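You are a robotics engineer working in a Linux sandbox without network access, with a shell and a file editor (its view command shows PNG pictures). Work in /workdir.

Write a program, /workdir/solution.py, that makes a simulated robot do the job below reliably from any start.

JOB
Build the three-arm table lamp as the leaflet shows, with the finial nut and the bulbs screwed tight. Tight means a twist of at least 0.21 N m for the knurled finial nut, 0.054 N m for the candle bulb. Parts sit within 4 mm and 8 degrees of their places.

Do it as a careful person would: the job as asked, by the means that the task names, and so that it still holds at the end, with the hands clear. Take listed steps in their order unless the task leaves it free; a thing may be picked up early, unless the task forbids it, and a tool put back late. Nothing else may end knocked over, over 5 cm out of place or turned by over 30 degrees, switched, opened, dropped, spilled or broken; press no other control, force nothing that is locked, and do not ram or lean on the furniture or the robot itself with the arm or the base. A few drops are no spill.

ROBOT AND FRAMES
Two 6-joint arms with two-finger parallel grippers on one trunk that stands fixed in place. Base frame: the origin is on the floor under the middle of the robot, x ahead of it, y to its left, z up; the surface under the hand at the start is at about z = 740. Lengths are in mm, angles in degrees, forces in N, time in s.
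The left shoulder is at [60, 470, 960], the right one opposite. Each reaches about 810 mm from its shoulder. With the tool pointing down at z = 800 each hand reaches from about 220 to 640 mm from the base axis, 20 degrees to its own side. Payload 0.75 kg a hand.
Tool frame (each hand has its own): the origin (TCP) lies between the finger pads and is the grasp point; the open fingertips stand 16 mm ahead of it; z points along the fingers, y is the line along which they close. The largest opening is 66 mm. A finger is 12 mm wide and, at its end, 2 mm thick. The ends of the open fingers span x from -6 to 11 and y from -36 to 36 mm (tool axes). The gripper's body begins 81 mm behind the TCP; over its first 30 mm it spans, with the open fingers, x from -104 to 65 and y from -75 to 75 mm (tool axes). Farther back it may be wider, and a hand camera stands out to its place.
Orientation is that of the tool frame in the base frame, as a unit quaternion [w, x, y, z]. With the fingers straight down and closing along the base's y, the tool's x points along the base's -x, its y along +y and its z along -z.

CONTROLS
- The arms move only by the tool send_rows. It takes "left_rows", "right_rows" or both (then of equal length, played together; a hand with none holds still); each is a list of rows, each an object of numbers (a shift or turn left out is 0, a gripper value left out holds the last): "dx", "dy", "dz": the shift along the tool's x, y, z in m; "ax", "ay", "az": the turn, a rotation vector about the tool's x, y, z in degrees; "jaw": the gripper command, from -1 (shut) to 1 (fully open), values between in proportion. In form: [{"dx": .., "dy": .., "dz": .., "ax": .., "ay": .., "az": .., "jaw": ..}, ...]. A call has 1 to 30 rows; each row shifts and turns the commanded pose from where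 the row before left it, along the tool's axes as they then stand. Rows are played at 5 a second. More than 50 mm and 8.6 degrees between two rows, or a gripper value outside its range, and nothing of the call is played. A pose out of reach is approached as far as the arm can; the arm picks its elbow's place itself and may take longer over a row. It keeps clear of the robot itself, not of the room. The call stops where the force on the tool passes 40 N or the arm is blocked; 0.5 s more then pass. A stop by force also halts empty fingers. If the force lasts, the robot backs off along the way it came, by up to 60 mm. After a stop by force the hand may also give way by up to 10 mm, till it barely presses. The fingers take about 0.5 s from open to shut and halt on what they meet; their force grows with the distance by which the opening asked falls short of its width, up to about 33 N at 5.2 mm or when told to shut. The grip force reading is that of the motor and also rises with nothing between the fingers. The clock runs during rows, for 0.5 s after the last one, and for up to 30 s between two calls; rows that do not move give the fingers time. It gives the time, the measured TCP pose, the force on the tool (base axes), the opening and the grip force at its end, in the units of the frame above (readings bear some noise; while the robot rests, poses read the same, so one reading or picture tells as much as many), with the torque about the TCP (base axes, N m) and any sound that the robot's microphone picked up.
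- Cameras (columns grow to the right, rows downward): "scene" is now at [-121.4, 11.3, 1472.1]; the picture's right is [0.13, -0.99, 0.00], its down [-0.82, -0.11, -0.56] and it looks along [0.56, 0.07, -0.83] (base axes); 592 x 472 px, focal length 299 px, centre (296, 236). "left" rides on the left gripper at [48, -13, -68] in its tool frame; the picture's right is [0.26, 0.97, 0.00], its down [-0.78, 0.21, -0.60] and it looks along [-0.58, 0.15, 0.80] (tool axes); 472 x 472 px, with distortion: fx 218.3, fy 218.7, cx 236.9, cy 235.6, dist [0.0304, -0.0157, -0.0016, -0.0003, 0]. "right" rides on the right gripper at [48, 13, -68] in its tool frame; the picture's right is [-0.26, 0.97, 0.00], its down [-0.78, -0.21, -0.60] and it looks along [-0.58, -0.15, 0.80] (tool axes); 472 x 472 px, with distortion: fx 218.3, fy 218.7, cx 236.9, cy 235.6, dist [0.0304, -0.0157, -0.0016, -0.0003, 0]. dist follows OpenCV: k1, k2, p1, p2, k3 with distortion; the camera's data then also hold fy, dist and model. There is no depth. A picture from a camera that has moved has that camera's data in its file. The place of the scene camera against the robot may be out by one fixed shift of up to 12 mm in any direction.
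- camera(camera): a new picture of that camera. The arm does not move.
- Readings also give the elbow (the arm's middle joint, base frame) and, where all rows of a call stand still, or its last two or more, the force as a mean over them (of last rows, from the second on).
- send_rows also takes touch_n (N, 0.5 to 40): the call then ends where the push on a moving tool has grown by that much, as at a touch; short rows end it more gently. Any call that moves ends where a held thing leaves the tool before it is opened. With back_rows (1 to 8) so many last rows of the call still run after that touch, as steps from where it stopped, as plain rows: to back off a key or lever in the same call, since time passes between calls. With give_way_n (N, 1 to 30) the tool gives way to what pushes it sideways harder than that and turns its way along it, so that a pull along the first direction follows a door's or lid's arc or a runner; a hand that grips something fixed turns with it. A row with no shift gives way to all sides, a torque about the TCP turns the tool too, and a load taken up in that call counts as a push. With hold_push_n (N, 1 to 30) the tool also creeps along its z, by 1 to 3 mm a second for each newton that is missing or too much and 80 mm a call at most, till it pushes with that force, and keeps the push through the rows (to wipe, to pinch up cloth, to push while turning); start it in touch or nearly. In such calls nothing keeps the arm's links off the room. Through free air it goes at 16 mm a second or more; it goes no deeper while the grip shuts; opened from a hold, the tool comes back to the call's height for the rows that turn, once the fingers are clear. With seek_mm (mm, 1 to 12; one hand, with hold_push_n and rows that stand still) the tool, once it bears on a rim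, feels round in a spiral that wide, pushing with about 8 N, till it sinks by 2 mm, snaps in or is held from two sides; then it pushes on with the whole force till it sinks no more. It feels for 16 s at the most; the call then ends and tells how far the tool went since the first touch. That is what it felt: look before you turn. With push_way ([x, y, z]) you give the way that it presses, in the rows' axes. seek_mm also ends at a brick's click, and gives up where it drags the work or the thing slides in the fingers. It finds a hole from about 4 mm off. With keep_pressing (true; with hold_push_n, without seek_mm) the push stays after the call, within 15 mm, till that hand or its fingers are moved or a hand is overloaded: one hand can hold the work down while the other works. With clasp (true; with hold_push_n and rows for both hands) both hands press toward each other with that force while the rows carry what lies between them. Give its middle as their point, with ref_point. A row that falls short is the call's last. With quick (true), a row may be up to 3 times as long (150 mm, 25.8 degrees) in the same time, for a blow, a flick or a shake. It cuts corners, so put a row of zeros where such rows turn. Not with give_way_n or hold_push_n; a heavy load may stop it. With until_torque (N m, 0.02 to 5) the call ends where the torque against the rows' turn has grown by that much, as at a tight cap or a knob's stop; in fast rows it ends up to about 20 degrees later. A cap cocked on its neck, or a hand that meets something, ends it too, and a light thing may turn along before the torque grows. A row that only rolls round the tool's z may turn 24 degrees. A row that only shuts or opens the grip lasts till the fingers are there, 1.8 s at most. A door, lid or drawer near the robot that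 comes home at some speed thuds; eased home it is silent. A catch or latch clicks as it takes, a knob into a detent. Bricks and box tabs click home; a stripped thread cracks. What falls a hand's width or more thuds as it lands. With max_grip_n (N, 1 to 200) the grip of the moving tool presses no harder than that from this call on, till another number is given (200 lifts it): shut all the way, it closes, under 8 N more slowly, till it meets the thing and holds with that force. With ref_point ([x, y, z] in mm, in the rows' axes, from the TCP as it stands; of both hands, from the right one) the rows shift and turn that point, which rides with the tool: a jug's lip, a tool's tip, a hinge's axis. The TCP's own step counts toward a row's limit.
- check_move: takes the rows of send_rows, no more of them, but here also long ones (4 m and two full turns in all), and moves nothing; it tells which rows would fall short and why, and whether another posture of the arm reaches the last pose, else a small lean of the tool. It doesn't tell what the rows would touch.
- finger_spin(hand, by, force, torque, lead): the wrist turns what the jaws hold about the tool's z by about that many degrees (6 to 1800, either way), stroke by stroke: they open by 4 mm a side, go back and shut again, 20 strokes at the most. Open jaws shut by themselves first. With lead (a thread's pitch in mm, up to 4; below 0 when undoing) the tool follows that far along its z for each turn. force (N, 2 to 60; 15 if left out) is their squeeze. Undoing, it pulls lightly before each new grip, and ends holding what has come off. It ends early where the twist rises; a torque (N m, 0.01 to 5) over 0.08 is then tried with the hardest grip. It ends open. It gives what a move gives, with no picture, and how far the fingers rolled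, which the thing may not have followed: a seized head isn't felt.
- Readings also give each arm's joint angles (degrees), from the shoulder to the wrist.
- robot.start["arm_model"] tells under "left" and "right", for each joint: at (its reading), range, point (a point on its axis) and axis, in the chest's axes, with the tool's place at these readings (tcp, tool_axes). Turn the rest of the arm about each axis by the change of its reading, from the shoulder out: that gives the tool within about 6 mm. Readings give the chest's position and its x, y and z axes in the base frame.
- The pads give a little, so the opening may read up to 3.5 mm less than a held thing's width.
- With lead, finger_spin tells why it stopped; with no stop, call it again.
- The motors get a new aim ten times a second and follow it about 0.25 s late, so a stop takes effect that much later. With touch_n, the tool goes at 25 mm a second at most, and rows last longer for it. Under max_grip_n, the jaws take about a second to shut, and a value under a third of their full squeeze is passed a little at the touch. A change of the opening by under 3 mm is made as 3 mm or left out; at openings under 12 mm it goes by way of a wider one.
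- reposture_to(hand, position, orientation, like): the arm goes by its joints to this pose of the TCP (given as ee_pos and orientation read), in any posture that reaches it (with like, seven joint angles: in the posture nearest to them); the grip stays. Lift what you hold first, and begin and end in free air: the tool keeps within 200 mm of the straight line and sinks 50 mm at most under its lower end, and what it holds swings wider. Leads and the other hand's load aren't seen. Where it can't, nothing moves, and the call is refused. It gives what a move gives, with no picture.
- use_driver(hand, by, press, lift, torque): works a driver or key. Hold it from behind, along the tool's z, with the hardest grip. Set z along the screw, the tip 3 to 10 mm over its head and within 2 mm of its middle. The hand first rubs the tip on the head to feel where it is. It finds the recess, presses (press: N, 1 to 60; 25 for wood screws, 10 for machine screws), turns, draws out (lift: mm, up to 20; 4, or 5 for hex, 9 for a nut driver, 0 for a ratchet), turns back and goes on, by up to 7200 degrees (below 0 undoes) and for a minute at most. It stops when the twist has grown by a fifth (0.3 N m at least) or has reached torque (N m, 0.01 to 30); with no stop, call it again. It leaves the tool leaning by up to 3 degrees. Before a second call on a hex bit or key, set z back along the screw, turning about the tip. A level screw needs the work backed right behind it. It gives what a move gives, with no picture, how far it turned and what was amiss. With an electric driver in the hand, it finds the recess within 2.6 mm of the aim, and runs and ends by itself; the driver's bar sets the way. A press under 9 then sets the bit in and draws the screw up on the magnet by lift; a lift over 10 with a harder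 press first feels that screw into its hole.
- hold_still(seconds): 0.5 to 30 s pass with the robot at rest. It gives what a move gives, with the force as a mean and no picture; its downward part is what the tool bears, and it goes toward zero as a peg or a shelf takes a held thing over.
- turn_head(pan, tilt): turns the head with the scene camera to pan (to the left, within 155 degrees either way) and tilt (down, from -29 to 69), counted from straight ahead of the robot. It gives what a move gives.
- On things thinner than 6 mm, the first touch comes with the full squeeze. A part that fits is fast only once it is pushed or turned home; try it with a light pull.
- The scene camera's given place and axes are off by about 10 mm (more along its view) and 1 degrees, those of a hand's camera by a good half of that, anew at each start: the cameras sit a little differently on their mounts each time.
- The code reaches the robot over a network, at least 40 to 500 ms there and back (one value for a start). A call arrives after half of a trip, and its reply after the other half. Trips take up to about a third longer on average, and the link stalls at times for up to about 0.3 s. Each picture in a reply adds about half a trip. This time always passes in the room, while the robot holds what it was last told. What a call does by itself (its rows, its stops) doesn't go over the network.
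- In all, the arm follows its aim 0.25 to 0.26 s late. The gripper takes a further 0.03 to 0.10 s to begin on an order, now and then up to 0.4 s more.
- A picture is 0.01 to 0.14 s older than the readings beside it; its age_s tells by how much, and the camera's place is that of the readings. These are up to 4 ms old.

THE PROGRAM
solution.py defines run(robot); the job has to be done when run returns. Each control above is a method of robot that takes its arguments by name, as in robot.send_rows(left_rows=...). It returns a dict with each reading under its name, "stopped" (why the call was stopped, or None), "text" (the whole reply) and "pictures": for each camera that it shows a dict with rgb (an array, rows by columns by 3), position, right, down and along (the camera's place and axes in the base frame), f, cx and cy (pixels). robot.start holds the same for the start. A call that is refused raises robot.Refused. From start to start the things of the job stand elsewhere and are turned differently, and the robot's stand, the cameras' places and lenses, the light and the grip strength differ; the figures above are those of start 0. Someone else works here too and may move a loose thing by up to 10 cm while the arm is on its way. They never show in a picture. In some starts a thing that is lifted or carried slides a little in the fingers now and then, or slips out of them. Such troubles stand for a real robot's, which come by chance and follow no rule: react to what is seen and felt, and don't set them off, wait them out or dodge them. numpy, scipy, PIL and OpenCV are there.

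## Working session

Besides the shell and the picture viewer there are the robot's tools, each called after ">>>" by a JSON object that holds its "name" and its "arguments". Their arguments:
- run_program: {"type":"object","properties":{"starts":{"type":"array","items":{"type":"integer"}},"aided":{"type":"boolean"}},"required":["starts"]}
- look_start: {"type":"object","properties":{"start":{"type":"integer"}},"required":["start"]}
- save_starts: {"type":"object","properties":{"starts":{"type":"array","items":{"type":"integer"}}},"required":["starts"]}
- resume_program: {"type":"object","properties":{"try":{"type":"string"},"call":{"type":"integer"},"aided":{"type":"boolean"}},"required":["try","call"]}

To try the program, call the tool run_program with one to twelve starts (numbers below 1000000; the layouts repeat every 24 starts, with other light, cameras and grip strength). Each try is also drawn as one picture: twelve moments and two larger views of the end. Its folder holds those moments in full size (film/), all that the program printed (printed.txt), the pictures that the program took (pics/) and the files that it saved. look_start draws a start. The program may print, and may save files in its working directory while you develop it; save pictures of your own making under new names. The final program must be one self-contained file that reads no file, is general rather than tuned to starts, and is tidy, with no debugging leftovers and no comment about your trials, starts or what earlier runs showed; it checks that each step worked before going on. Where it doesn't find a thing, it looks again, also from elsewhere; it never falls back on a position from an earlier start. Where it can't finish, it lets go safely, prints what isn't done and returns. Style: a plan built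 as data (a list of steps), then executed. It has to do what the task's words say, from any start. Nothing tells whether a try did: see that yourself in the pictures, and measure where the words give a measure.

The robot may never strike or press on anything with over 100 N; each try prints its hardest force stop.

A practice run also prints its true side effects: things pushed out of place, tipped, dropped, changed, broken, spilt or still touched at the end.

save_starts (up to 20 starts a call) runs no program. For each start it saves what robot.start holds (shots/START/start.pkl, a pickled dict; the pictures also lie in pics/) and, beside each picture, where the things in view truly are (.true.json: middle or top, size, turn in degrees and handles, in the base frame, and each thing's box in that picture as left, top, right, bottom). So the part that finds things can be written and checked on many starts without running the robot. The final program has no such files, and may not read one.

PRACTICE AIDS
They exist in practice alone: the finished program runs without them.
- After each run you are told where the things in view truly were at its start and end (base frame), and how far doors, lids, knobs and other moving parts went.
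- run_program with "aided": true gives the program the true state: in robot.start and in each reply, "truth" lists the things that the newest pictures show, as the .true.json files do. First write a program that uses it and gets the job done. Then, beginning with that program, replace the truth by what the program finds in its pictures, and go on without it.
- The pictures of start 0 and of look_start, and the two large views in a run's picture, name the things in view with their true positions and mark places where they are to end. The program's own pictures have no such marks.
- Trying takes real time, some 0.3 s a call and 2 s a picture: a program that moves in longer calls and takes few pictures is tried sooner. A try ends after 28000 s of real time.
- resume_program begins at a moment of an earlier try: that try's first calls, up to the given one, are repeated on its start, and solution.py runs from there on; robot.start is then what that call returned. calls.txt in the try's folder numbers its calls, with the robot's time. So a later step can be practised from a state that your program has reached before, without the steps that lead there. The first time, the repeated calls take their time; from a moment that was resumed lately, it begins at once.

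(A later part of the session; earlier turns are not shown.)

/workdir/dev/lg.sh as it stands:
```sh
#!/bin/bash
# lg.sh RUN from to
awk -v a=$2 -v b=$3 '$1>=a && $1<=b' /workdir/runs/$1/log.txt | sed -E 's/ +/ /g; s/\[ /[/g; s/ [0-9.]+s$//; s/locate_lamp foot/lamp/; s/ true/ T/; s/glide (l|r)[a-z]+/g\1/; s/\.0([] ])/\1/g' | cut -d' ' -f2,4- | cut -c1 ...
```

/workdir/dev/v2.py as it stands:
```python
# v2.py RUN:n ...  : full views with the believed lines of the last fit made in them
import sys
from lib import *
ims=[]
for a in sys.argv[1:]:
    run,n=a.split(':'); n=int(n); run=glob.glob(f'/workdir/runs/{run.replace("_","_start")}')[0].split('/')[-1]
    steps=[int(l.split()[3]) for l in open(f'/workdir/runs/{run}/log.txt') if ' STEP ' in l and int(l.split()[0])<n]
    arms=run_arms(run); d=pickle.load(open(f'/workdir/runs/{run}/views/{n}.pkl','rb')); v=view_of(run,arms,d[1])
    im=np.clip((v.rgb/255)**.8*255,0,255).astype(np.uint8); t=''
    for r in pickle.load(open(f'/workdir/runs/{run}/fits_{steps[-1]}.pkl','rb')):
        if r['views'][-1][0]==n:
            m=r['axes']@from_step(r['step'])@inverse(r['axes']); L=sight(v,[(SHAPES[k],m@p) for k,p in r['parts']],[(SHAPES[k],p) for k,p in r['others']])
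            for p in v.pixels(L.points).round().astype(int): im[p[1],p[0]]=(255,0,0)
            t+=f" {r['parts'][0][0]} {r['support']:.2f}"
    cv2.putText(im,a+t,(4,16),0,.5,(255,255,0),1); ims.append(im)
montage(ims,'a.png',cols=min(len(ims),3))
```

View /workdir/dev/a.png

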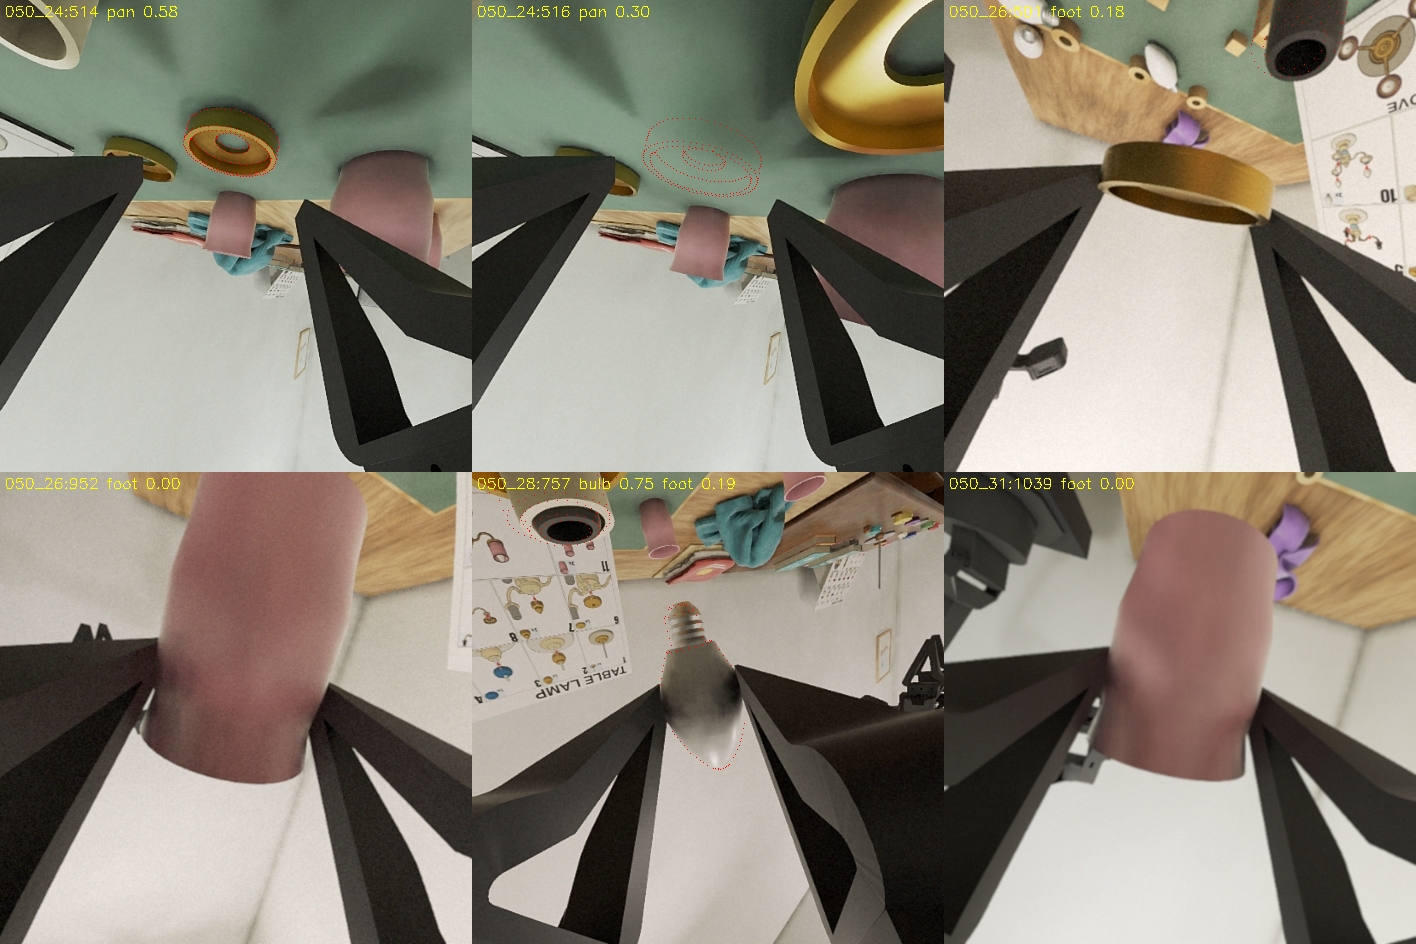

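```bash
cd /workdir/dev; bash lg.sh 050_start28 745 2000 | grep -E "TROUBLE|SEARCH|FOUND|search|plan|STEP|STOPPED|lamp " | cut -c1-150 | head -32; bash lg.sh 050_start25 184 215 | grep -E "search|FOUND|lamp|shut|STEP" | cut -c1-120; grep -c PECK /workdir/runs/050_*/log.txt; grep -h PECK /workdir/runs/050_*/log.txt | awk '{print $4}' | sort | uniq -c | tr '\n' ' '; grep -h END /workdir/runs/050_*/log.txt
```

```text
754 plan bulb held [356.4 -397.4 810.7] -> [315.7 -33.1 920.1] right lean 75 camera down cost 3 [0 49.5]
757 lamp [-0.5 0.3 -0.2 -0.1 -0 0] sup 0.19 T [347 -128 829] tilt 0 err [7.2 3.9 0]
757 TROUBLE the lamp isn't where it was
757 SEARCH foot [354.6 -124.2 829]
768 search foot [0.7 0.3 0.1 -0.8 -0.4 -1.2] sup 0.28 T [347 -128 829] tilt 0 err [8.3 4.1 0.1]
818 TROUBLE the foot isn't to be found
818 SEARCH foot [354.6 -124.2 829]
829 search foot [1.7 -0.2 0.5 -1.3 0.4 0.1] sup 0.27 T [348 -129 829] tilt 0 err [8.3 4.5 0.5]
879 TROUBLE the foot isn't to be found
879 SEARCH foot [354.6 -124.2 829]
890 search foot [1.8 -0.1 0.3 -1.3 0.3 0.2] sup 0.28 T [348 -129 829] tilt 0 err [8.4 4.7 0.3]
940 TROUBLE the foot isn't to be found
940 SEARCH foot [354.6 -124.2 829]
951 search foot [2.2 -0.9 0.4 -1 0.5 1.4] sup 0.26 T [349 -130 829] tilt 0 err [7.9 4.9 0.4]
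988 STOPPED stopped in row 10 (right hand): the held thing left the tool; the commanded pose is now the measured one
988 TROUBLE the right hand was stopped: stopped in row 10 (right hand): the held thing left the tool; the commanded pose is now the measured one
2656 the lamp isn't where it was
184 lamp [0.5 0.4 0.6 -0 -0 -0] sup 0.04 T [359 -62 829] tilt 0 err [-21.2 12.2 0.6]
184 TROUBLE the lamp isn't where it was
194 search foot [1.5 1.2 -0.1 -0.9 0.2 -0] sup 0.08 T [359 -62 829] tilt 0 err [-20.3 13 -0.1]
194 lamp [-0 0.4 0.1 -0.2 0 0] sup 0.64 T [359 -62 829] tilt 0 err [1.7 1 0.1]
194 FOUND foot [360.7 -61 829.1] [-0 0 1] T [359 -62 829] tilt 0 err [1.7 1 0.1]
197 lamp [0.6 -1.1 -0.2 -0.2 -0.3 -0] sup 0.57 T [359 -62 829] tilt 0 err [2.1 -0 -0.2]
197 locate_lamp stem [0 0.1 -0.2 0 0.1 -0] sup 0.41 T [358 -62 803] tilt 0 relerr [1.4 0.2 -0.1]
199 lamp [-0.4 0.1 0.2 -0.2 -0.2 0] sup 0.56 T [359 -62 829] tilt 0 err [1.7 0 0.2]
199 locate_lamp stem [-0 -0 -0.1 0 0 0] sup 0.37 T [358 -62 803] tilt 0 relerr [1.5 0.2 -0.1]
201 lamp [-0.4 0.2 0.3 -0.2 -0.3 0] sup 0.55 T [359 -62 829] tilt 0 err [1.3 0.2 0.3]
201 locate_lamp stem [0 0 0.1 0 -0 -0] sup 0.34 T [358 -62 803] tilt 0 relerr [1.5 0.2 -0.1]
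203 shut left F [-0.1 0.9 2.5] w 39.5 32.6
208 lamp [10.6 1.3 0.1 -0.2 -0.2 -0] sup 0.56 T [346 -50 829] tilt 0 err [2.3 0.5 0.1]
210 lamp [-0 0.4 0.2 -0.2 -0.2 0] sup 0.60 T [346 -50 829] tilt 0 err [2.3 0.9 0.2]
210 locate_lamp stem [0 0 -0.1 0 0 -0] sup 0.42 T [346 -50 803] tilt 0 relerr [0.4 0.2 -0.2]
212 lamp [-0.1 -0.5 0.2 -0.2 -0.2 0] sup 0.60 T [346 -50 829] tilt 0 err [2.2 0.4 0.2]
212 locate_lamp stem [-0.1 -0.1 -0 0 -0.1 -0] sup 0.39 T [346 -50 803] tilt 0 relerr [0.5 0.3 -0.3]
214 lamp [-0.1 0.2 0.1 -0.2 -0.2 -0] sup 0.56 T [346 -50 829] tilt 0 err [2.1 0.6 0.1]
214 locate_lamp stem [-0 -0 0.1 0 -0.1 0] sup 0.34 T [346 -50 803] tilt 0 relerr [0.6 0.3 -0.2]
/workdir/runs/050_start24/log.txt:23
/workdir/runs/050_start25/log.txt:25
/workdir/runs/050_start26/log.txt:21
/workdir/runs/050_start27/log.txt:9
/workdir/runs/050_start28/log.txt:19
/workdir/runs/050_start31/log.txt:28
     19 arm      12 bead      16 bulb       6 cover       9 hub       6 nut      19 pan      14 shade      16 sleeve       8 stem 1065   2617 END cpu 134
1132   2452 END cpu 123
1074   2267 END cpu 153
 655   1552 END cpu 81
1239   2656 END cpu 174
1163   2537 END cpu 168
```

```bash
cd /workdir/dev; export OPENBLAS_NUM_THREADS=1; grep -E "locate_lamp foot|STEP" /workdir/runs/050_start28/log.txt | awk '$1>360 && $1<760' | sed -E 's/ +/ /g; s/.*STEP ([0-9]+) ([a-z]+ [a-z]+).*/\n\1 \2:/; s/.*sup ([0-9.]+).* err (\[[^]]*\]).*/\1\2/' | tr '\n' ' ' | sed -E 's/ ([0-9]+ (mount|tighten))/\n\1/g' | cut -c1-330; python3 v2.py 050_28:743 050_28:768 050_28:1239
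```

```text
0.50[ 7.5 3.3 -0.5] 0.51[ 7.7 3.3 -0.3] 0.50[ 8.6 3.9 -0.9] 
12 tighten nut: 0.57[ 8.4 3.3 -0.0] 0.51[ 8.3 3.1 -0.2] 0.55[ 7.3 3.4 -0.3] 0.56[ 7.4 3.8 -0.2] 0.56[ 7.5 2.9 -0.1] 0.54[7.5 3.1 0.1] 0.53[ 7.4 3.2 -0.0] 0.52[7.7 3.5 0.0] 0.51[7.4 3.0 0.2] 0.51[ 7.7 3.0 -0.3] 
13 mount pan: 0.55[ 8.1 4.4 -0.2] 0.54[8.1 3.7 0.0] 0.50[7.7 4.1 0.3] 0.37[7.9 5.0 1.2] 
14 mount pan: 0.38[8.3 4.2 0.7] 0.38[7.9 3.9 0.9] 0.37[7.2 3.8 1.2] 0.38[6.4 3.2 1.2] 
15 mount pan: 0.35[7.8 3.0 0.4] 0.46[8.0 3.4 0.6] 0.47[7.8 3.7 0.8] 0.46[7.8 3.8 1.2] 
16 mount sleeve: 0.52[8.4 2.7 2.8] 0.52[8.0 2.5 2.0] 0.52[8.3 2.4 2.1] 0.52[8.2 2.4 1.6] 
17 mount sleeve: 0.38[8.0 3.7 0.1] 0.33[5.6 4.1 0.6] 0.40[5.5 3.4 0.6] 0.42[6.4 3.5 0.9] 
18 mount sleeve: 0.50[7.0 4.3 2.1] 0.46[6.9 4.3 0.9] 0.46[7.1 4.6 1.2] 0.50[6.6 4.7 1.2] 
19 mount bulb: 0.28[16.0 13.9 -2.1] 0.20[9.3 5.0 0.1] 0.31[ 9.2 5.4 -0.4] 0.25[ 9.2 -0.8 -0.9] 
20 tighten bulb: 0.40[8.0 3.1 0.9] 0.37[8.2 4.0 0.5] 0.33[8.2 4.2 0.7] 0.31[ 8.2 4.8 -0.3] 0.32[ 8.7 9.7 -2.9] 0.50[7.8 3.1 0.5] 
21 mount bulb: 0.19[7.2 3.9 0.0] Traceback (most recent call last):
  File "/workdir/dev/v2.py", line 8, in <module>
    arms=run_arms(run); d=pickle.load(open(f'/workdir/runs/{run}/views/{n}.pkl','rb')); v=view_of(run,arms,d[1])
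                                      ~~~~^^^^^^^^^^^^^^^^^^^^^^^^^^^^^^^^^^^^^^^^^^^
FileNotFoundError: [Errno 2] No such file or directory: '/workdir/runs/050_start28/views/743.pkl'
```

View /workdir/dev/a.png

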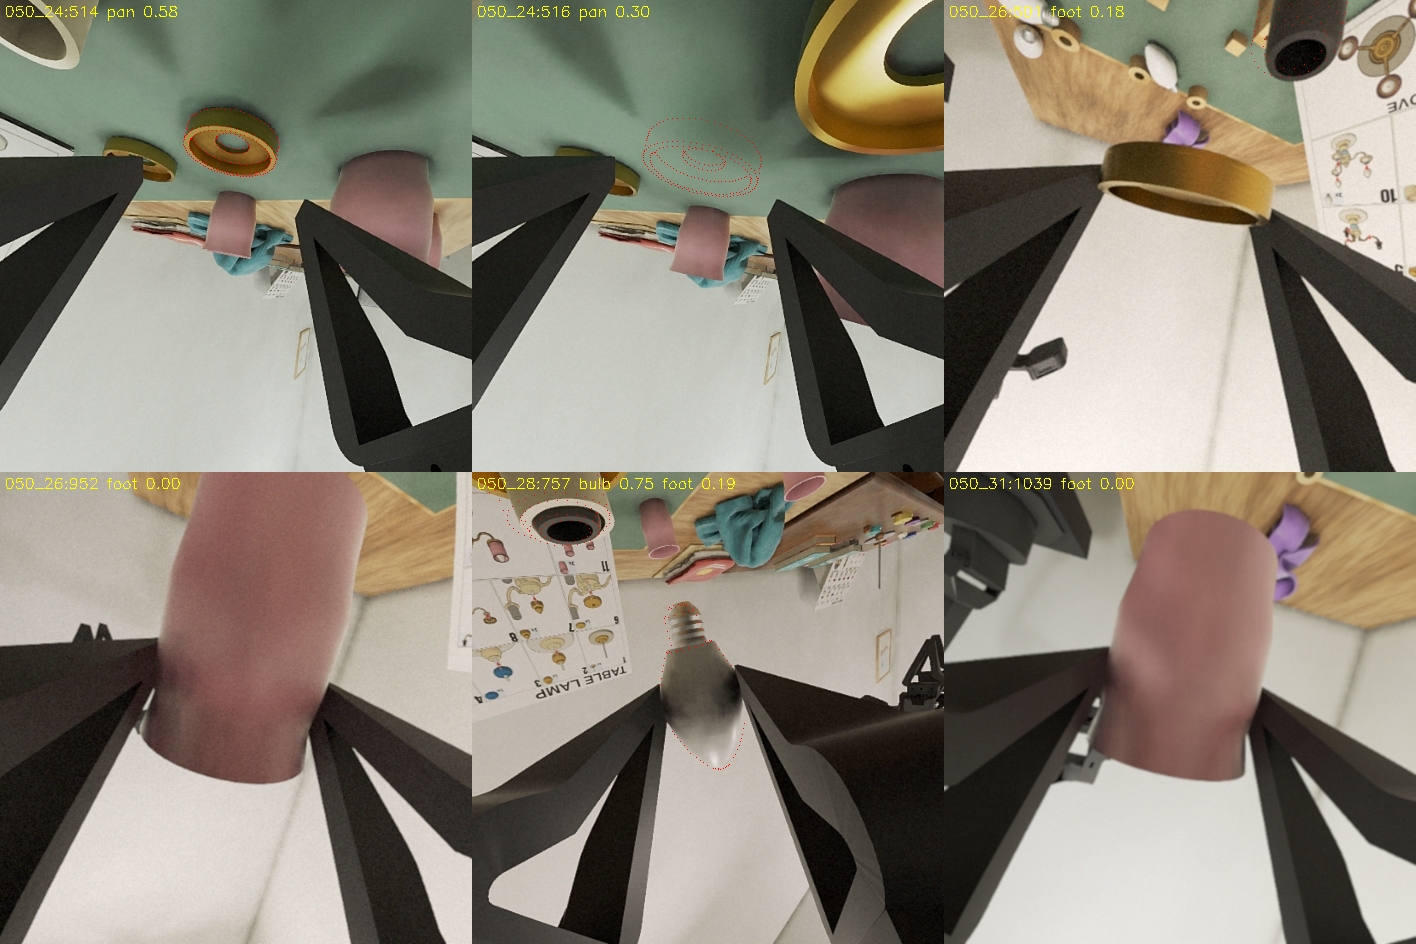

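```bash
cd /workdir/dev; wc -l src/*; cat src/00_head* src/10_geometry* src/20_arm* src/25_shapes*
```

```text
    21 src/00_head.py
    67 src/10_geometry.py
    85 src/20_arm.py
   263 src/25_shapes.py
    87 src/30_view.py
   119 src/35_calibrate.py
   159 src/40_fit.py
   153 src/42_find.py
   144 src/45_room.py
   142 src/50_hand.py
   154 src/55_grasp.py
   279 src/60_planner.py
   533 src/70_job.py
  2206 total
"""Builds the three-arm table lamp.  Lengths are in mm, angles in degrees, poses are 4x4 matrices."""
import functools
import itertools
import math
from collections import Counter
from dataclasses import dataclass, replace

import cv2
import numpy as np
from scipy import ndimage
from scipy.spatial import ConvexHull, cKDTree
from scipy.spatial.transform import Rotation

cv2.setNumThreads(1)
X, Y, Z = 0, 1, 2
UP = np.array([0.0, 0.0, 1.0])


class Trouble(Exception):
    """A step did not work as meant."""


# ------------------------------------------------------------------ geometry

def spin(axis, degrees):
    """The pose (or poses) turned about one of the axes."""
    angle = np.radians(degrees)
    T = np.tile(np.eye(4), np.shape(angle) + (1, 1))
    i, j = (axis + 1) % 3, (axis + 2) % 3
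    T[..., i, i] = T[..., j, j] = np.cos(angle)
    T[..., j, i], T[..., i, j] = np.sin(angle), -np.sin(angle)
    return T


def shift(x, y=None, z=None):
    """The pose (or poses) shifted by a vector, or by three numbers."""
    vector = np.asarray(x, float) if y is None else np.stack(np.broadcast_arrays(x, y, z), -1)
    T = np.tile(np.eye(4), vector.shape[:-1] + (1, 1))
    T[..., :3, 3] = vector
    return T


def turned_about(centre, degrees):
    """The motion (or motions) about the upright line through a point."""
    return shift(centre) @ spin(Z, degrees) @ shift(-centre)


def from_step(step):
    """The pose for six numbers: a shift and a rotation vector."""
    step = np.asarray(step, float)
    T = shift(step[..., :3])
    T[..., :3, :3] = Rotation.from_rotvec(step[..., 3:].reshape(-1, 3), degrees=True).as_matrix().reshape(T[..., :3, :3].shape)
    return T


def to_step(T):
    return np.concatenate([T[..., :3, 3], Rotation.from_matrix(T[..., :3, :3]).as_rotvec(degrees=True)], -1)


def inverse(T):
    return np.linalg.inv(T)


def carried(T, points):
    """Points of a frame, as seen from outside it."""
    return np.asarray(points, float) @ np.swapaxes(T[..., :3, :3], -1, -2) + (
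        T[..., None, :3, 3] if np.ndim(points) > 1 else T[..., :3, 3])


def length(vector):
    return np.linalg.norm(vector, axis=-1)


def unit(vector):
    return np.asarray(vector, float) / np.maximum(length(vector), 1e-9)[..., None]


def angle_between(a, b):
    return np.degrees(np.arccos(np.clip(np.sum(unit(a) * unit(b), -1), -1, 1)))


def bearing(vector):
    return np.degrees(np.arctan2(vector[..., Y], vector[..., X]))


def wrapped(degrees, period=360.0):
    return (degrees + period / 2) % period - period / 2


# ------------------------------------------------------------------ the arms

UPPER_ARM, FOREARM, HAND, CRANK = 305.94, 300.0, 199.7, 11.31
JOINT_RANGE = np.array([[-100, -70, 22, -150, 12, -168], [110, 66, 170, 150, 121, 168]], float)
FLANGE_TO_TOOL = shift(HAND, 0, 0) @ spin(Y, 90)

# A finger's cross sections in the tool frame: z, x from and to, y from and to beyond half the opening.
FINGER = np.array([[16.3, -1.5, 8.4, 0, 2.1], [0, -6.5, 12, 1, 7.5], [-20, -13.8, 16.2, 3.1, 17.4],
                   [-40, -21.6, 21, 5.4, 24.2], [-50, -26, 28.5, 6, 25.5], [-80, -28, 29, 6, 27]])


def finger_walls(upper, lower):
    """The planes round the finger between two cross sections, as normals and offsets."""
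    slope = (upper - lower)[1:] / (upper[0] - lower[0])
    normals = np.array([[-1, 0, slope[0]], [1, 0, -slope[1]], [0, -1, slope[2]], [0, 1, -slope[3]], UP, -UP])
    offsets = np.r_[upper[1:] * [-1, 1, -1, 1] + normals[:4, Z] * upper[0], upper[0], -lower[0]]
    return normals, offsets


FINGER_WALLS = [finger_walls(*pair) for pair in zip(FINGER, FINGER[1:])]


class Arm:
    """One arm's kinematics.  The motors' readings are off; `errors` holds what the calibration found."""

    # Spread of the errors: six joint offsets, the camera's shift and turn, the arm's shift and lean on its stand.
    SPREAD = np.array([2, 0.5, 0.5, 4, 4, 4, 6, 6, 6, 0.35, 0.35, 0.35, 2.5, 2.5, 2.5, 0.35, 0.35])

    def __init__(self, side):
        self.side = side
        mirror = 1 if side == "right" else -1
        self.shoulder = np.array([60.0, -470.0 * mirror, 960.0])
        self.signs = np.array([mirror, 1, 1, mirror, 1, mirror])
        self.given_mount = shift(47.6, 12.7 * mirror, -67.6) @ spin(Z, 15 * mirror) @ spin(Y, -36.8) @ spin(Z, 90)
        self.errors, self.balance = np.zeros(len(self.SPREAD)), np.ones(3, np.float32)
        self.level = np.eye(4)

    def links(self, joints):
        """Frames of the shoulder, elbow, wrist and tool at these joint angles."""
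        a = np.moveaxis(np.asarray(joints, float) * self.signs, -1, 0)
        shoulder = shift(self.shoulder) @ spin(Z, a[0]) @ spin(Y, a[1] + CRANK)
        elbow = shoulder @ shift(0, 0, UPPER_ARM) @ spin(Y, a[2] - CRANK - 90)
        wrist = elbow @ shift(FOREARM, 0, 0) @ spin(X, a[3])
        return shoulder, elbow, wrist, wrist @ spin(Y, a[4]) @ spin(X, a[5]) @ FLANGE_TO_TOOL

    def forward(self, joints):
        return self.links(joints)[3]

    def backward(self, T):
        """Joint angles for tool poses, wrist bent downward; NaN where they are out of reach."""
        wrist = T[..., :3, 3] - HAND * T[..., :3, Z] - self.shoulder
        span = length(wrist)
        with np.errstate(invalid="ignore"):
            rise = np.degrees(np.arccos((UPPER_ARM ** 2 + span ** 2 - FOREARM ** 2) / (2 * UPPER_ARM * span)))
            bend = np.degrees(np.arccos((UPPER_ARM ** 2 + FOREARM ** 2 - span ** 2) / (2 * UPPER_ARM * FOREARM)))
        q1, q2, q3 = bearing(wrist), angle_between(wrist, UP) - rise - CRANK, 180 - bend + CRANK
        M = spin(Y, 90 - q2 - q3) @ spin(Z, -q1) @ T @ spin(Y, -90)
        q4, q6 = np.arctan2(M[..., 1, 0], -M[..., 2, 0]), np.arctan2(M[..., 0, 1], M[..., 0, 2])
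        q5 = np.arccos(np.clip(M[..., 0, 0], -1, 1))
        return np.stack([q1, q2, q3, *np.degrees([q4, q5, q6])], -1) * self.signs

    def stand(self, errors):
        """Takes poses from where the arm believes them to where they are."""
        lean = spin(X, errors[..., 15]) @ spin(Y, errors[..., 16])
        return self.level @ shift(self.shoulder + errors[..., 12:15]) @ lean @ shift(-self.shoulder)

    def tool(self, joints):
        """Where the tool truly is at these readings."""
        return self.stand(self.errors) @ self.forward(joints + self.errors[:6])

    def joints_for(self, T):
        """The readings at which the tool truly has these poses; NaN beyond the joints' range."""
        joints = self.backward(inverse(self.stand(self.errors)) @ T) - self.errors[:6]
        fits = ((joints >= JOINT_RANGE[0]) & (joints <= JOINT_RANGE[1])).all(-1)
        return np.where(fits[..., None], joints, np.nan)

    def mount(self, errors):
        """The camera's pose in the tool frame."""
        askew = spin(X, errors[..., 9]) @ spin(Y, errors[..., 10]) @ spin(Z, errors[..., 11])
        return shift(errors[..., 6:9]) @ self.given_mount @ askew

    def camera(self, joints, errors):
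        return self.stand(errors) @ self.forward(joints + errors[..., :6]) @ self.mount(errors)


# ------------------------------------------------------------------ shapes of the parts

NOTHING, BRASS, BLUE, PINK, WHITE, BLACK, STEEL, WOOD, FELT, CLOTH, STUFFS = range(11)
MAT_TOP, TABLE_TOP = 749.0, 740.0
WORK_SPACE = (190, -600), (810, 660)


class Lathe:
    """A turned body about z.  Its outline is a list of (radius, height), from the bottom round the outside."""

    def __init__(self, stuff, outline, at=(0, 0, 0)):
        self.stuff, self.outline, self.at = stuff, np.array(outline, float), np.array(at, float)
        self.low = self.outline[:, 1].min() - 1
        corners = np.round((self.outline - [0, self.low]) * 4 * 16 - 8).astype(np.int32)
        self.section = np.zeros(tuple(corners.max(0)[::-1] // 16 + 4), np.uint8)
        cv2.fillPoly(self.section, [corners], 1, shift=4)
        self.filled = np.maximum.accumulate(self.section[:, ::-1], 1)[:, ::-1]
        self.runs = np.roll(self.outline, -1, 0) - self.outline
        self.sharp = angle_between(self.runs, np.roll(self.runs, 1, 0)) > 40

    def cell(self, points):
        points = points - self.at
        return (np.clip((points[..., Z] - self.low) * 4, 0, self.section.shape[0] - 1).astype(int),
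                np.minimum(np.hypot(points[..., X], points[..., Y]) * 4, self.section.shape[1] - 1).astype(int))

    def holds(self, points):
        return self.section[self.cell(points)] > 0

    def wraps(self, points):
        return self.filled[self.cell(points)] > 0

    def along_outline(self, spacing):
        """Radius, height and the outline's direction at evenly spaced places."""
        reach = np.r_[0, np.cumsum(length(self.runs))]
        at = np.arange(spacing / 2, reach[-1], spacing)
        run = np.searchsorted(reach, at) - 1
        way = unit(self.runs)[run]
        return *(self.outline[run] + way * (at - reach[run])[:, None]).T, way

    def ring(self, radius, height, angle):
        return np.stack(np.broadcast_arrays(radius * np.cos(angle), radius * np.sin(angle), height), -1) + self.at

    def edges(self, eye, spacing):
        """Points on the lines that may show from this eye, and the lines' directions."""
        eye = eye - self.at
        radius, height, way = self.along_outline(spacing)
        with np.errstate(all="ignore"):
            grazing = (radius + way[:, 0] * (eye[Z] - height) / way[:, 1]) / np.hypot(eye[X], eye[Y])
        rim = (np.abs(grazing) < 1) & (radius > 0.5)
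        lines = []
        for side in (-1, 1):
            angle = math.atan2(eye[Y], eye[X]) + side * np.arccos(grazing[rim])
            lines.append((self.ring(radius[rim], height[rim], angle), self.ring(*way[rim].T, angle) - self.at))
        for k in np.flatnonzero(self.outline[:, 0] > 0):
            radius, height = self.outline[k]
            angle = np.linspace(0, 2 * np.pi, max(10, int(2 * np.pi * radius / spacing)), endpoint=False)
            if not self.sharp[k]:
                outward = eye[X] * np.cos(angle) + eye[Y] * np.sin(angle) - radius
                before, after = (outward * run[1] - (eye[Z] - height) * run[0] for run in self.runs[[k - 1, k]])
                angle = angle[before * after < 0]
            lines.append((self.ring(radius, height, angle), self.ring(1, 0, angle + np.pi / 2) - self.at))
        return lines

    def skin(self, spacing):
        radius, height, _ = self.along_outline(spacing)
        return np.vstack([self.ring(r, h, np.linspace(0, 2 * np.pi, int(2 * np.pi * r / spacing) + 1, endpoint=False))
                          for r, h in [*zip(radius, height), *self.outline[self.sharp]]])


class Block:
    """A box between two corners; of NOTHING, it is a hole in what was listed before it."""

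    def __init__(self, stuff, low, high, turn=0.0):
        self.stuff, self.box, self.turn = stuff, np.array([low, high], float), spin(Z, turn)[:3, :3]

    def holds(self, points):
        points = points @ self.turn
        return ((points >= self.box[0]) & (points <= self.box[1])).all(-1)

    wraps = holds

    def edges(self, eye, spacing):
        lines = []
        for axis, one, other in itertools.product(range(3), (0, 1), (0, 1)):
            count = max(3, int((self.box[1, axis] - self.box[0, axis]) / spacing))
            points = np.linspace(*self.box, 2 * count + 1)[1::2]
            points[:, axis - 1], points[:, axis - 2] = self.box[one, axis - 1], self.box[other, axis - 2]
            lines.append((points @ self.turn.T, np.tile(self.turn[:, axis], (count, 1))))
        return lines

    def skin(self, spacing):
        spans = [np.linspace(low, high, int((high - low) / spacing) + 2) for low, high in self.box.T]
        points = np.stack(np.meshgrid(*spans), -1).reshape(-1, 3)
        return points[((points == self.box[0]) | (points == self.box[1])).any(1)] @ self.turn.T


class Tube:
    """A round bar that is bent in the plane of x and z, along a list of (x, z)."""

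    def __init__(self, stuff, radius, bends):
        self.stuff, self.radius, self.bends = stuff, radius, np.insert(np.array(bends, float), Y, 0, 1)
        self.core = self.middle(2.0)[0]

    def middle(self, spacing):
        runs = np.diff(self.bends, axis=0)
        reach = np.r_[0, np.cumsum(length(runs))]
        at = np.arange(spacing / 2, reach[-1], spacing)
        run = np.searchsorted(reach, at) - 1
        return self.bends[run] + unit(runs)[run] * (at - reach[run])[:, None], unit(runs)[run]

    def holds(self, points):
        held = np.abs(points[..., Y]) < self.radius
        near = points[held]
        squares = np.sum(near ** 2, 1)[:, None] - 2 * near @ self.core.T + np.sum(self.core ** 2, 1)
        held[held] = (squares < self.radius ** 2).any(1)
        return held

    wraps = holds

    def edges(self, eye, spacing):
        points, way = self.middle(spacing)
        across = unit(np.cross(way, eye - points)) * self.radius
        return [(points + across, way), (points - across, way)]

    def skin(self, spacing):
        points, way = self.middle(spacing)
        ways = [np.cross(way, [0, 1, 0]), np.array([0, 1.0, 0])]
        return np.vstack([points + self.radius * (ways[0] * math.cos(a) + ways[1] * math.sin(a))
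                          for a in np.arange(8) * np.pi / 4])


class Shape:
    """A part's shape, made of bodies."""

    def __init__(self, *bodies):
        self.bodies = bodies
        self.skin = np.vstack([body.skin(2.5) for body in bodies if body.stuff])
        self.box = np.array([self.skin.min(0) - 0.05, self.skin.max(0) + 0.05])
        self.middle, self.reach = self.box.mean(0), length(self.box[1] - self.box[0]) / 2
        self.stuff = max(bodies, key=lambda body: len(body.skin(4))).stuff

    def stuff_at(self, points):
        stuff = np.zeros(points.shape[:-1], np.uint8)
        for body in self.bodies:
            stuff[body.holds(points)] = body.stuff
        return stuff

    def wraps(self, points):
        """Whether the points lie in the shape or in one of its hollows."""
        return np.any([body.wraps(points) for body in self.bodies if body.stuff], 0)

    def meets(self, eye, targets):
        """What the lines from the eye through the targets meet first, and at what distance."""
        ways = unit(targets - eye)
        with np.errstate(all="ignore"):
            walls = (self.box[:, None] - eye) / ways
        first, last = np.maximum(walls.min(0).max(1), 0), walls.max(0).min(1)
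        stuff, distance = np.zeros(len(ways), np.uint8), np.full(len(ways), np.inf)
        crossing = np.flatnonzero(first < last)
        if len(crossing):
            steps = np.linspace(first[crossing], last[crossing], min(90, int((last - first).max() / 0.9) + 2), axis=1)
            met = self.stuff_at(eye + ways[crossing, None] * steps[..., None])
            hit = (np.arange(len(crossing)), (met > 0).argmax(1))
            stuff[crossing], distance[crossing] = met[hit], np.where(met[hit] > 0, steps[hit], np.inf)
        return stuff, distance

    def edges(self, eye, spacing):
        """The lines that show from this eye: points, the way across each line, and the stuff on either side."""
        points, ways = map(np.vstack, zip(*[line for body in self.bodies for line in body.edges(eye, spacing)]))
        sight = unit(points - eye)
        across = np.cross(sight, ways)
        plain = length(across) > 0.2
        points, across = points[plain], unit(across[plain])
        stuff, distance = self.meets(eye, np.vstack([points - 0.7 * across, points + 0.7 * across]))
        stuff, behind = stuff.reshape(2, -1).T, distance.reshape(2, -1).T - length(points - eye)[:, None]
        shown = (behind.max(1) > -1.5) & (behind.min(1) < 4) & ((behind.min(1) > -4) | (behind.max(1) > 4))
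        return points[shown], across[shown], stuff[shown]


def bored(bore, *outline):
    """An outline closed through a bore of this radius."""
    return [(bore, outline[0][1]), *outline, (bore, outline[-1][1])]


SHAPES = {
    "foot": Shape(Lathe(WHITE, bored(0, (66, 0), (66.1, 16.7), (62, 19), (36, 20))),
                  Lathe(BRASS, bored(0, (36, 20), (34, 24.8), (20.9, 30), (18, 36))),
                  Lathe(STEEL, bored(0, (3.8, 36), (3.8, 159.4), (1.5, 160)))),
    "stem": Shape(Lathe(BRASS, bored(4.2, (16, 0), (17.3, 2.7), (13.9, 6.4), (18.3, 9), (20.2, 13.4), (20.7, 18.8),
                                     (18.3, 24.9), (12.3, 31.1), (14, 33.9), (13.1, 36)))),
    "bead": Shape(Lathe(BLUE, bored(4.2, (10, 0), (13, 1), (16.8, 4.6), (19.3, 9.6), (20.3, 15), (19.3, 20.4),
                                    (16.8, 25.4), (13, 29), (10, 30))),
                  *[Lathe(BLACK, bored(0, (4.2, z), (4.2, z + 1.5))) for z in (0, 28.5)]),
    "hub": Shape(Lathe(BRASS, bored(4.1, (20.5, 0), (27.7, 5.3), (27.8, 25.2), (25.7, 26))),
                 *[Block(NOTHING, (13.9, -4.1, 4), (22.1, 4.1, 26), turn) for turn in (0, 120, 240)]),
    "arm": Shape(Block(BRASS, (-3.85, -3.85, -19.3), (3.85, 3.85, 0)), Block(BRASS, (-5, -5.5, 0), (11.4, 5.5, 7)),
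                 Block(BRASS, (-2.5, -2.5, -20.8), (2.5, 2.5, -19.3)),
                 Tube(BRASS, 3.3, [(11.4, 3.4), (21.2, 3.2), (29.5, -4.5), (35.6, -17.2), (45, -27.2), (61.3, -29.3),
                                   (75, -22.8), (81.4, -10), (82, -2.8)]),
                 Lathe(BRASS, bored(0, (4, -2.9), (15.7, 7.2), (15.7, 10)), (82, 0, 0)),
                 Lathe(BLACK, [(0, 10), (10.2, 10), (10.1, 44.2), (7.1, 44.2), (7.1, 31), (0, 31)], (82, 0, 0))),
    "cover": Shape(Lathe(BRASS, bored(4.2, (23.5, 0), (23.5, 7.8), (18.4, 12.2), (10, 13.6), (5, 14)))),
    "nut": Shape(Lathe(BRASS, bored(0, (14.1, 0), (14.1, 11.5), (6.8, 14.5), (9.4, 20.3), (1.5, 32.5)))),
    "pan": Shape(Lathe(BRASS, [(11, 0), (25.6, 0), (29.1, 1.5), (29.1, 11.4), (25.8, 11.4), (25.8, 3.3), (11, 3.3)])),
    "sleeve": Shape(Lathe(WHITE, bored(11, (14.5, 0), (14.5, 28)))),
    "bulb": Shape(Lathe(STEEL, bored(0, (3, 0), (5.8, 3.2), (6, 14.4))),
                  Lathe(WHITE, bored(0, (9.2, 14.4), (15.8, 28.3), (16.9, 36.3), (16, 45.5), (11.7, 57.4), (5.9, 66.8),
                                     (1.8, 70.4)))),
    "shade": Shape(Lathe(PINK, [(19.3, 0), (21.3, 0), (25.8, 11.9), (27.4, 28), (26.5, 52.2), (29, 67.4), (26.6, 67.4),
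                                (24.1, 52.2), (24.9, 28), (23.2, 11.9)])),
    "rack": Shape(Block(WOOD, (-11, -11, 0), (11, 11, 45)), Block(WOOD, (53, -9, 0), (69, 9, 14)),
                  Lathe(WOOD, bored(6.2, (16, 0), (16, 16)), (170.3, 10.2, 0))),
}

# How many of each there are, and the tilts at which they can come to rest.
COUNTS = dict(foot=1, stem=1, bead=1, hub=1, arm=3, cover=1, nut=1, pan=3, sleeve=3, bulb=3, shade=3)
RESTS = dict(foot=[0], stem=[0, 70, 115, 180], bead=[0, 90], hub=[0, 90, 180], arm=[0], cover=[0, 180], nut=[0, 115],
             pan=[0, 180], sleeve=[0, 90], bulb=[0, 72, 100], shade=[0, 88, 180])
RACK_TOP = 796.0


@dataclass(eq=False)
class Part:
    kind: str
    seat: np.ndarray        # its pose on its host
    host: object = None     # the part it is mounted on, the hand that holds it, or None if it lies loose
    support: float = 0.0    # how well the pictures bore it out when it was last measured
    lost: bool = False
    tight: bool = False

    @property
    def shape(self):
        return SHAPES[self.kind]

    @property
    def pose(self):
        return self.seat if self.host is None else self.host.pose @ self.seat

    @property
    def middle(self):
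        return carried(self.pose, self.shape.middle)

    @property
    def skin(self):
        return carried(self.pose, self.shape.skin)

    @property
    def seat_skin(self):
        return carried(self.seat, self.shape.skin[::7])

    def put(self, pose, host):
        self.seat, self.host = pose if host is None else inverse(host.pose) @ pose, host

    def move(self, motion):
        self.put(motion @ self.pose, self.host)

    def overlaps(self, other):
        """Whether the two could not both be there."""
        if length(self.middle - other.middle) > self.shape.reach + other.shape.reach:
            return False
        return any(np.mean(b.shape.wraps(carried(inverse(b.pose), a.skin[::5]))) > 0.15
                   for a, b in ((self, other), (other, self)))
```

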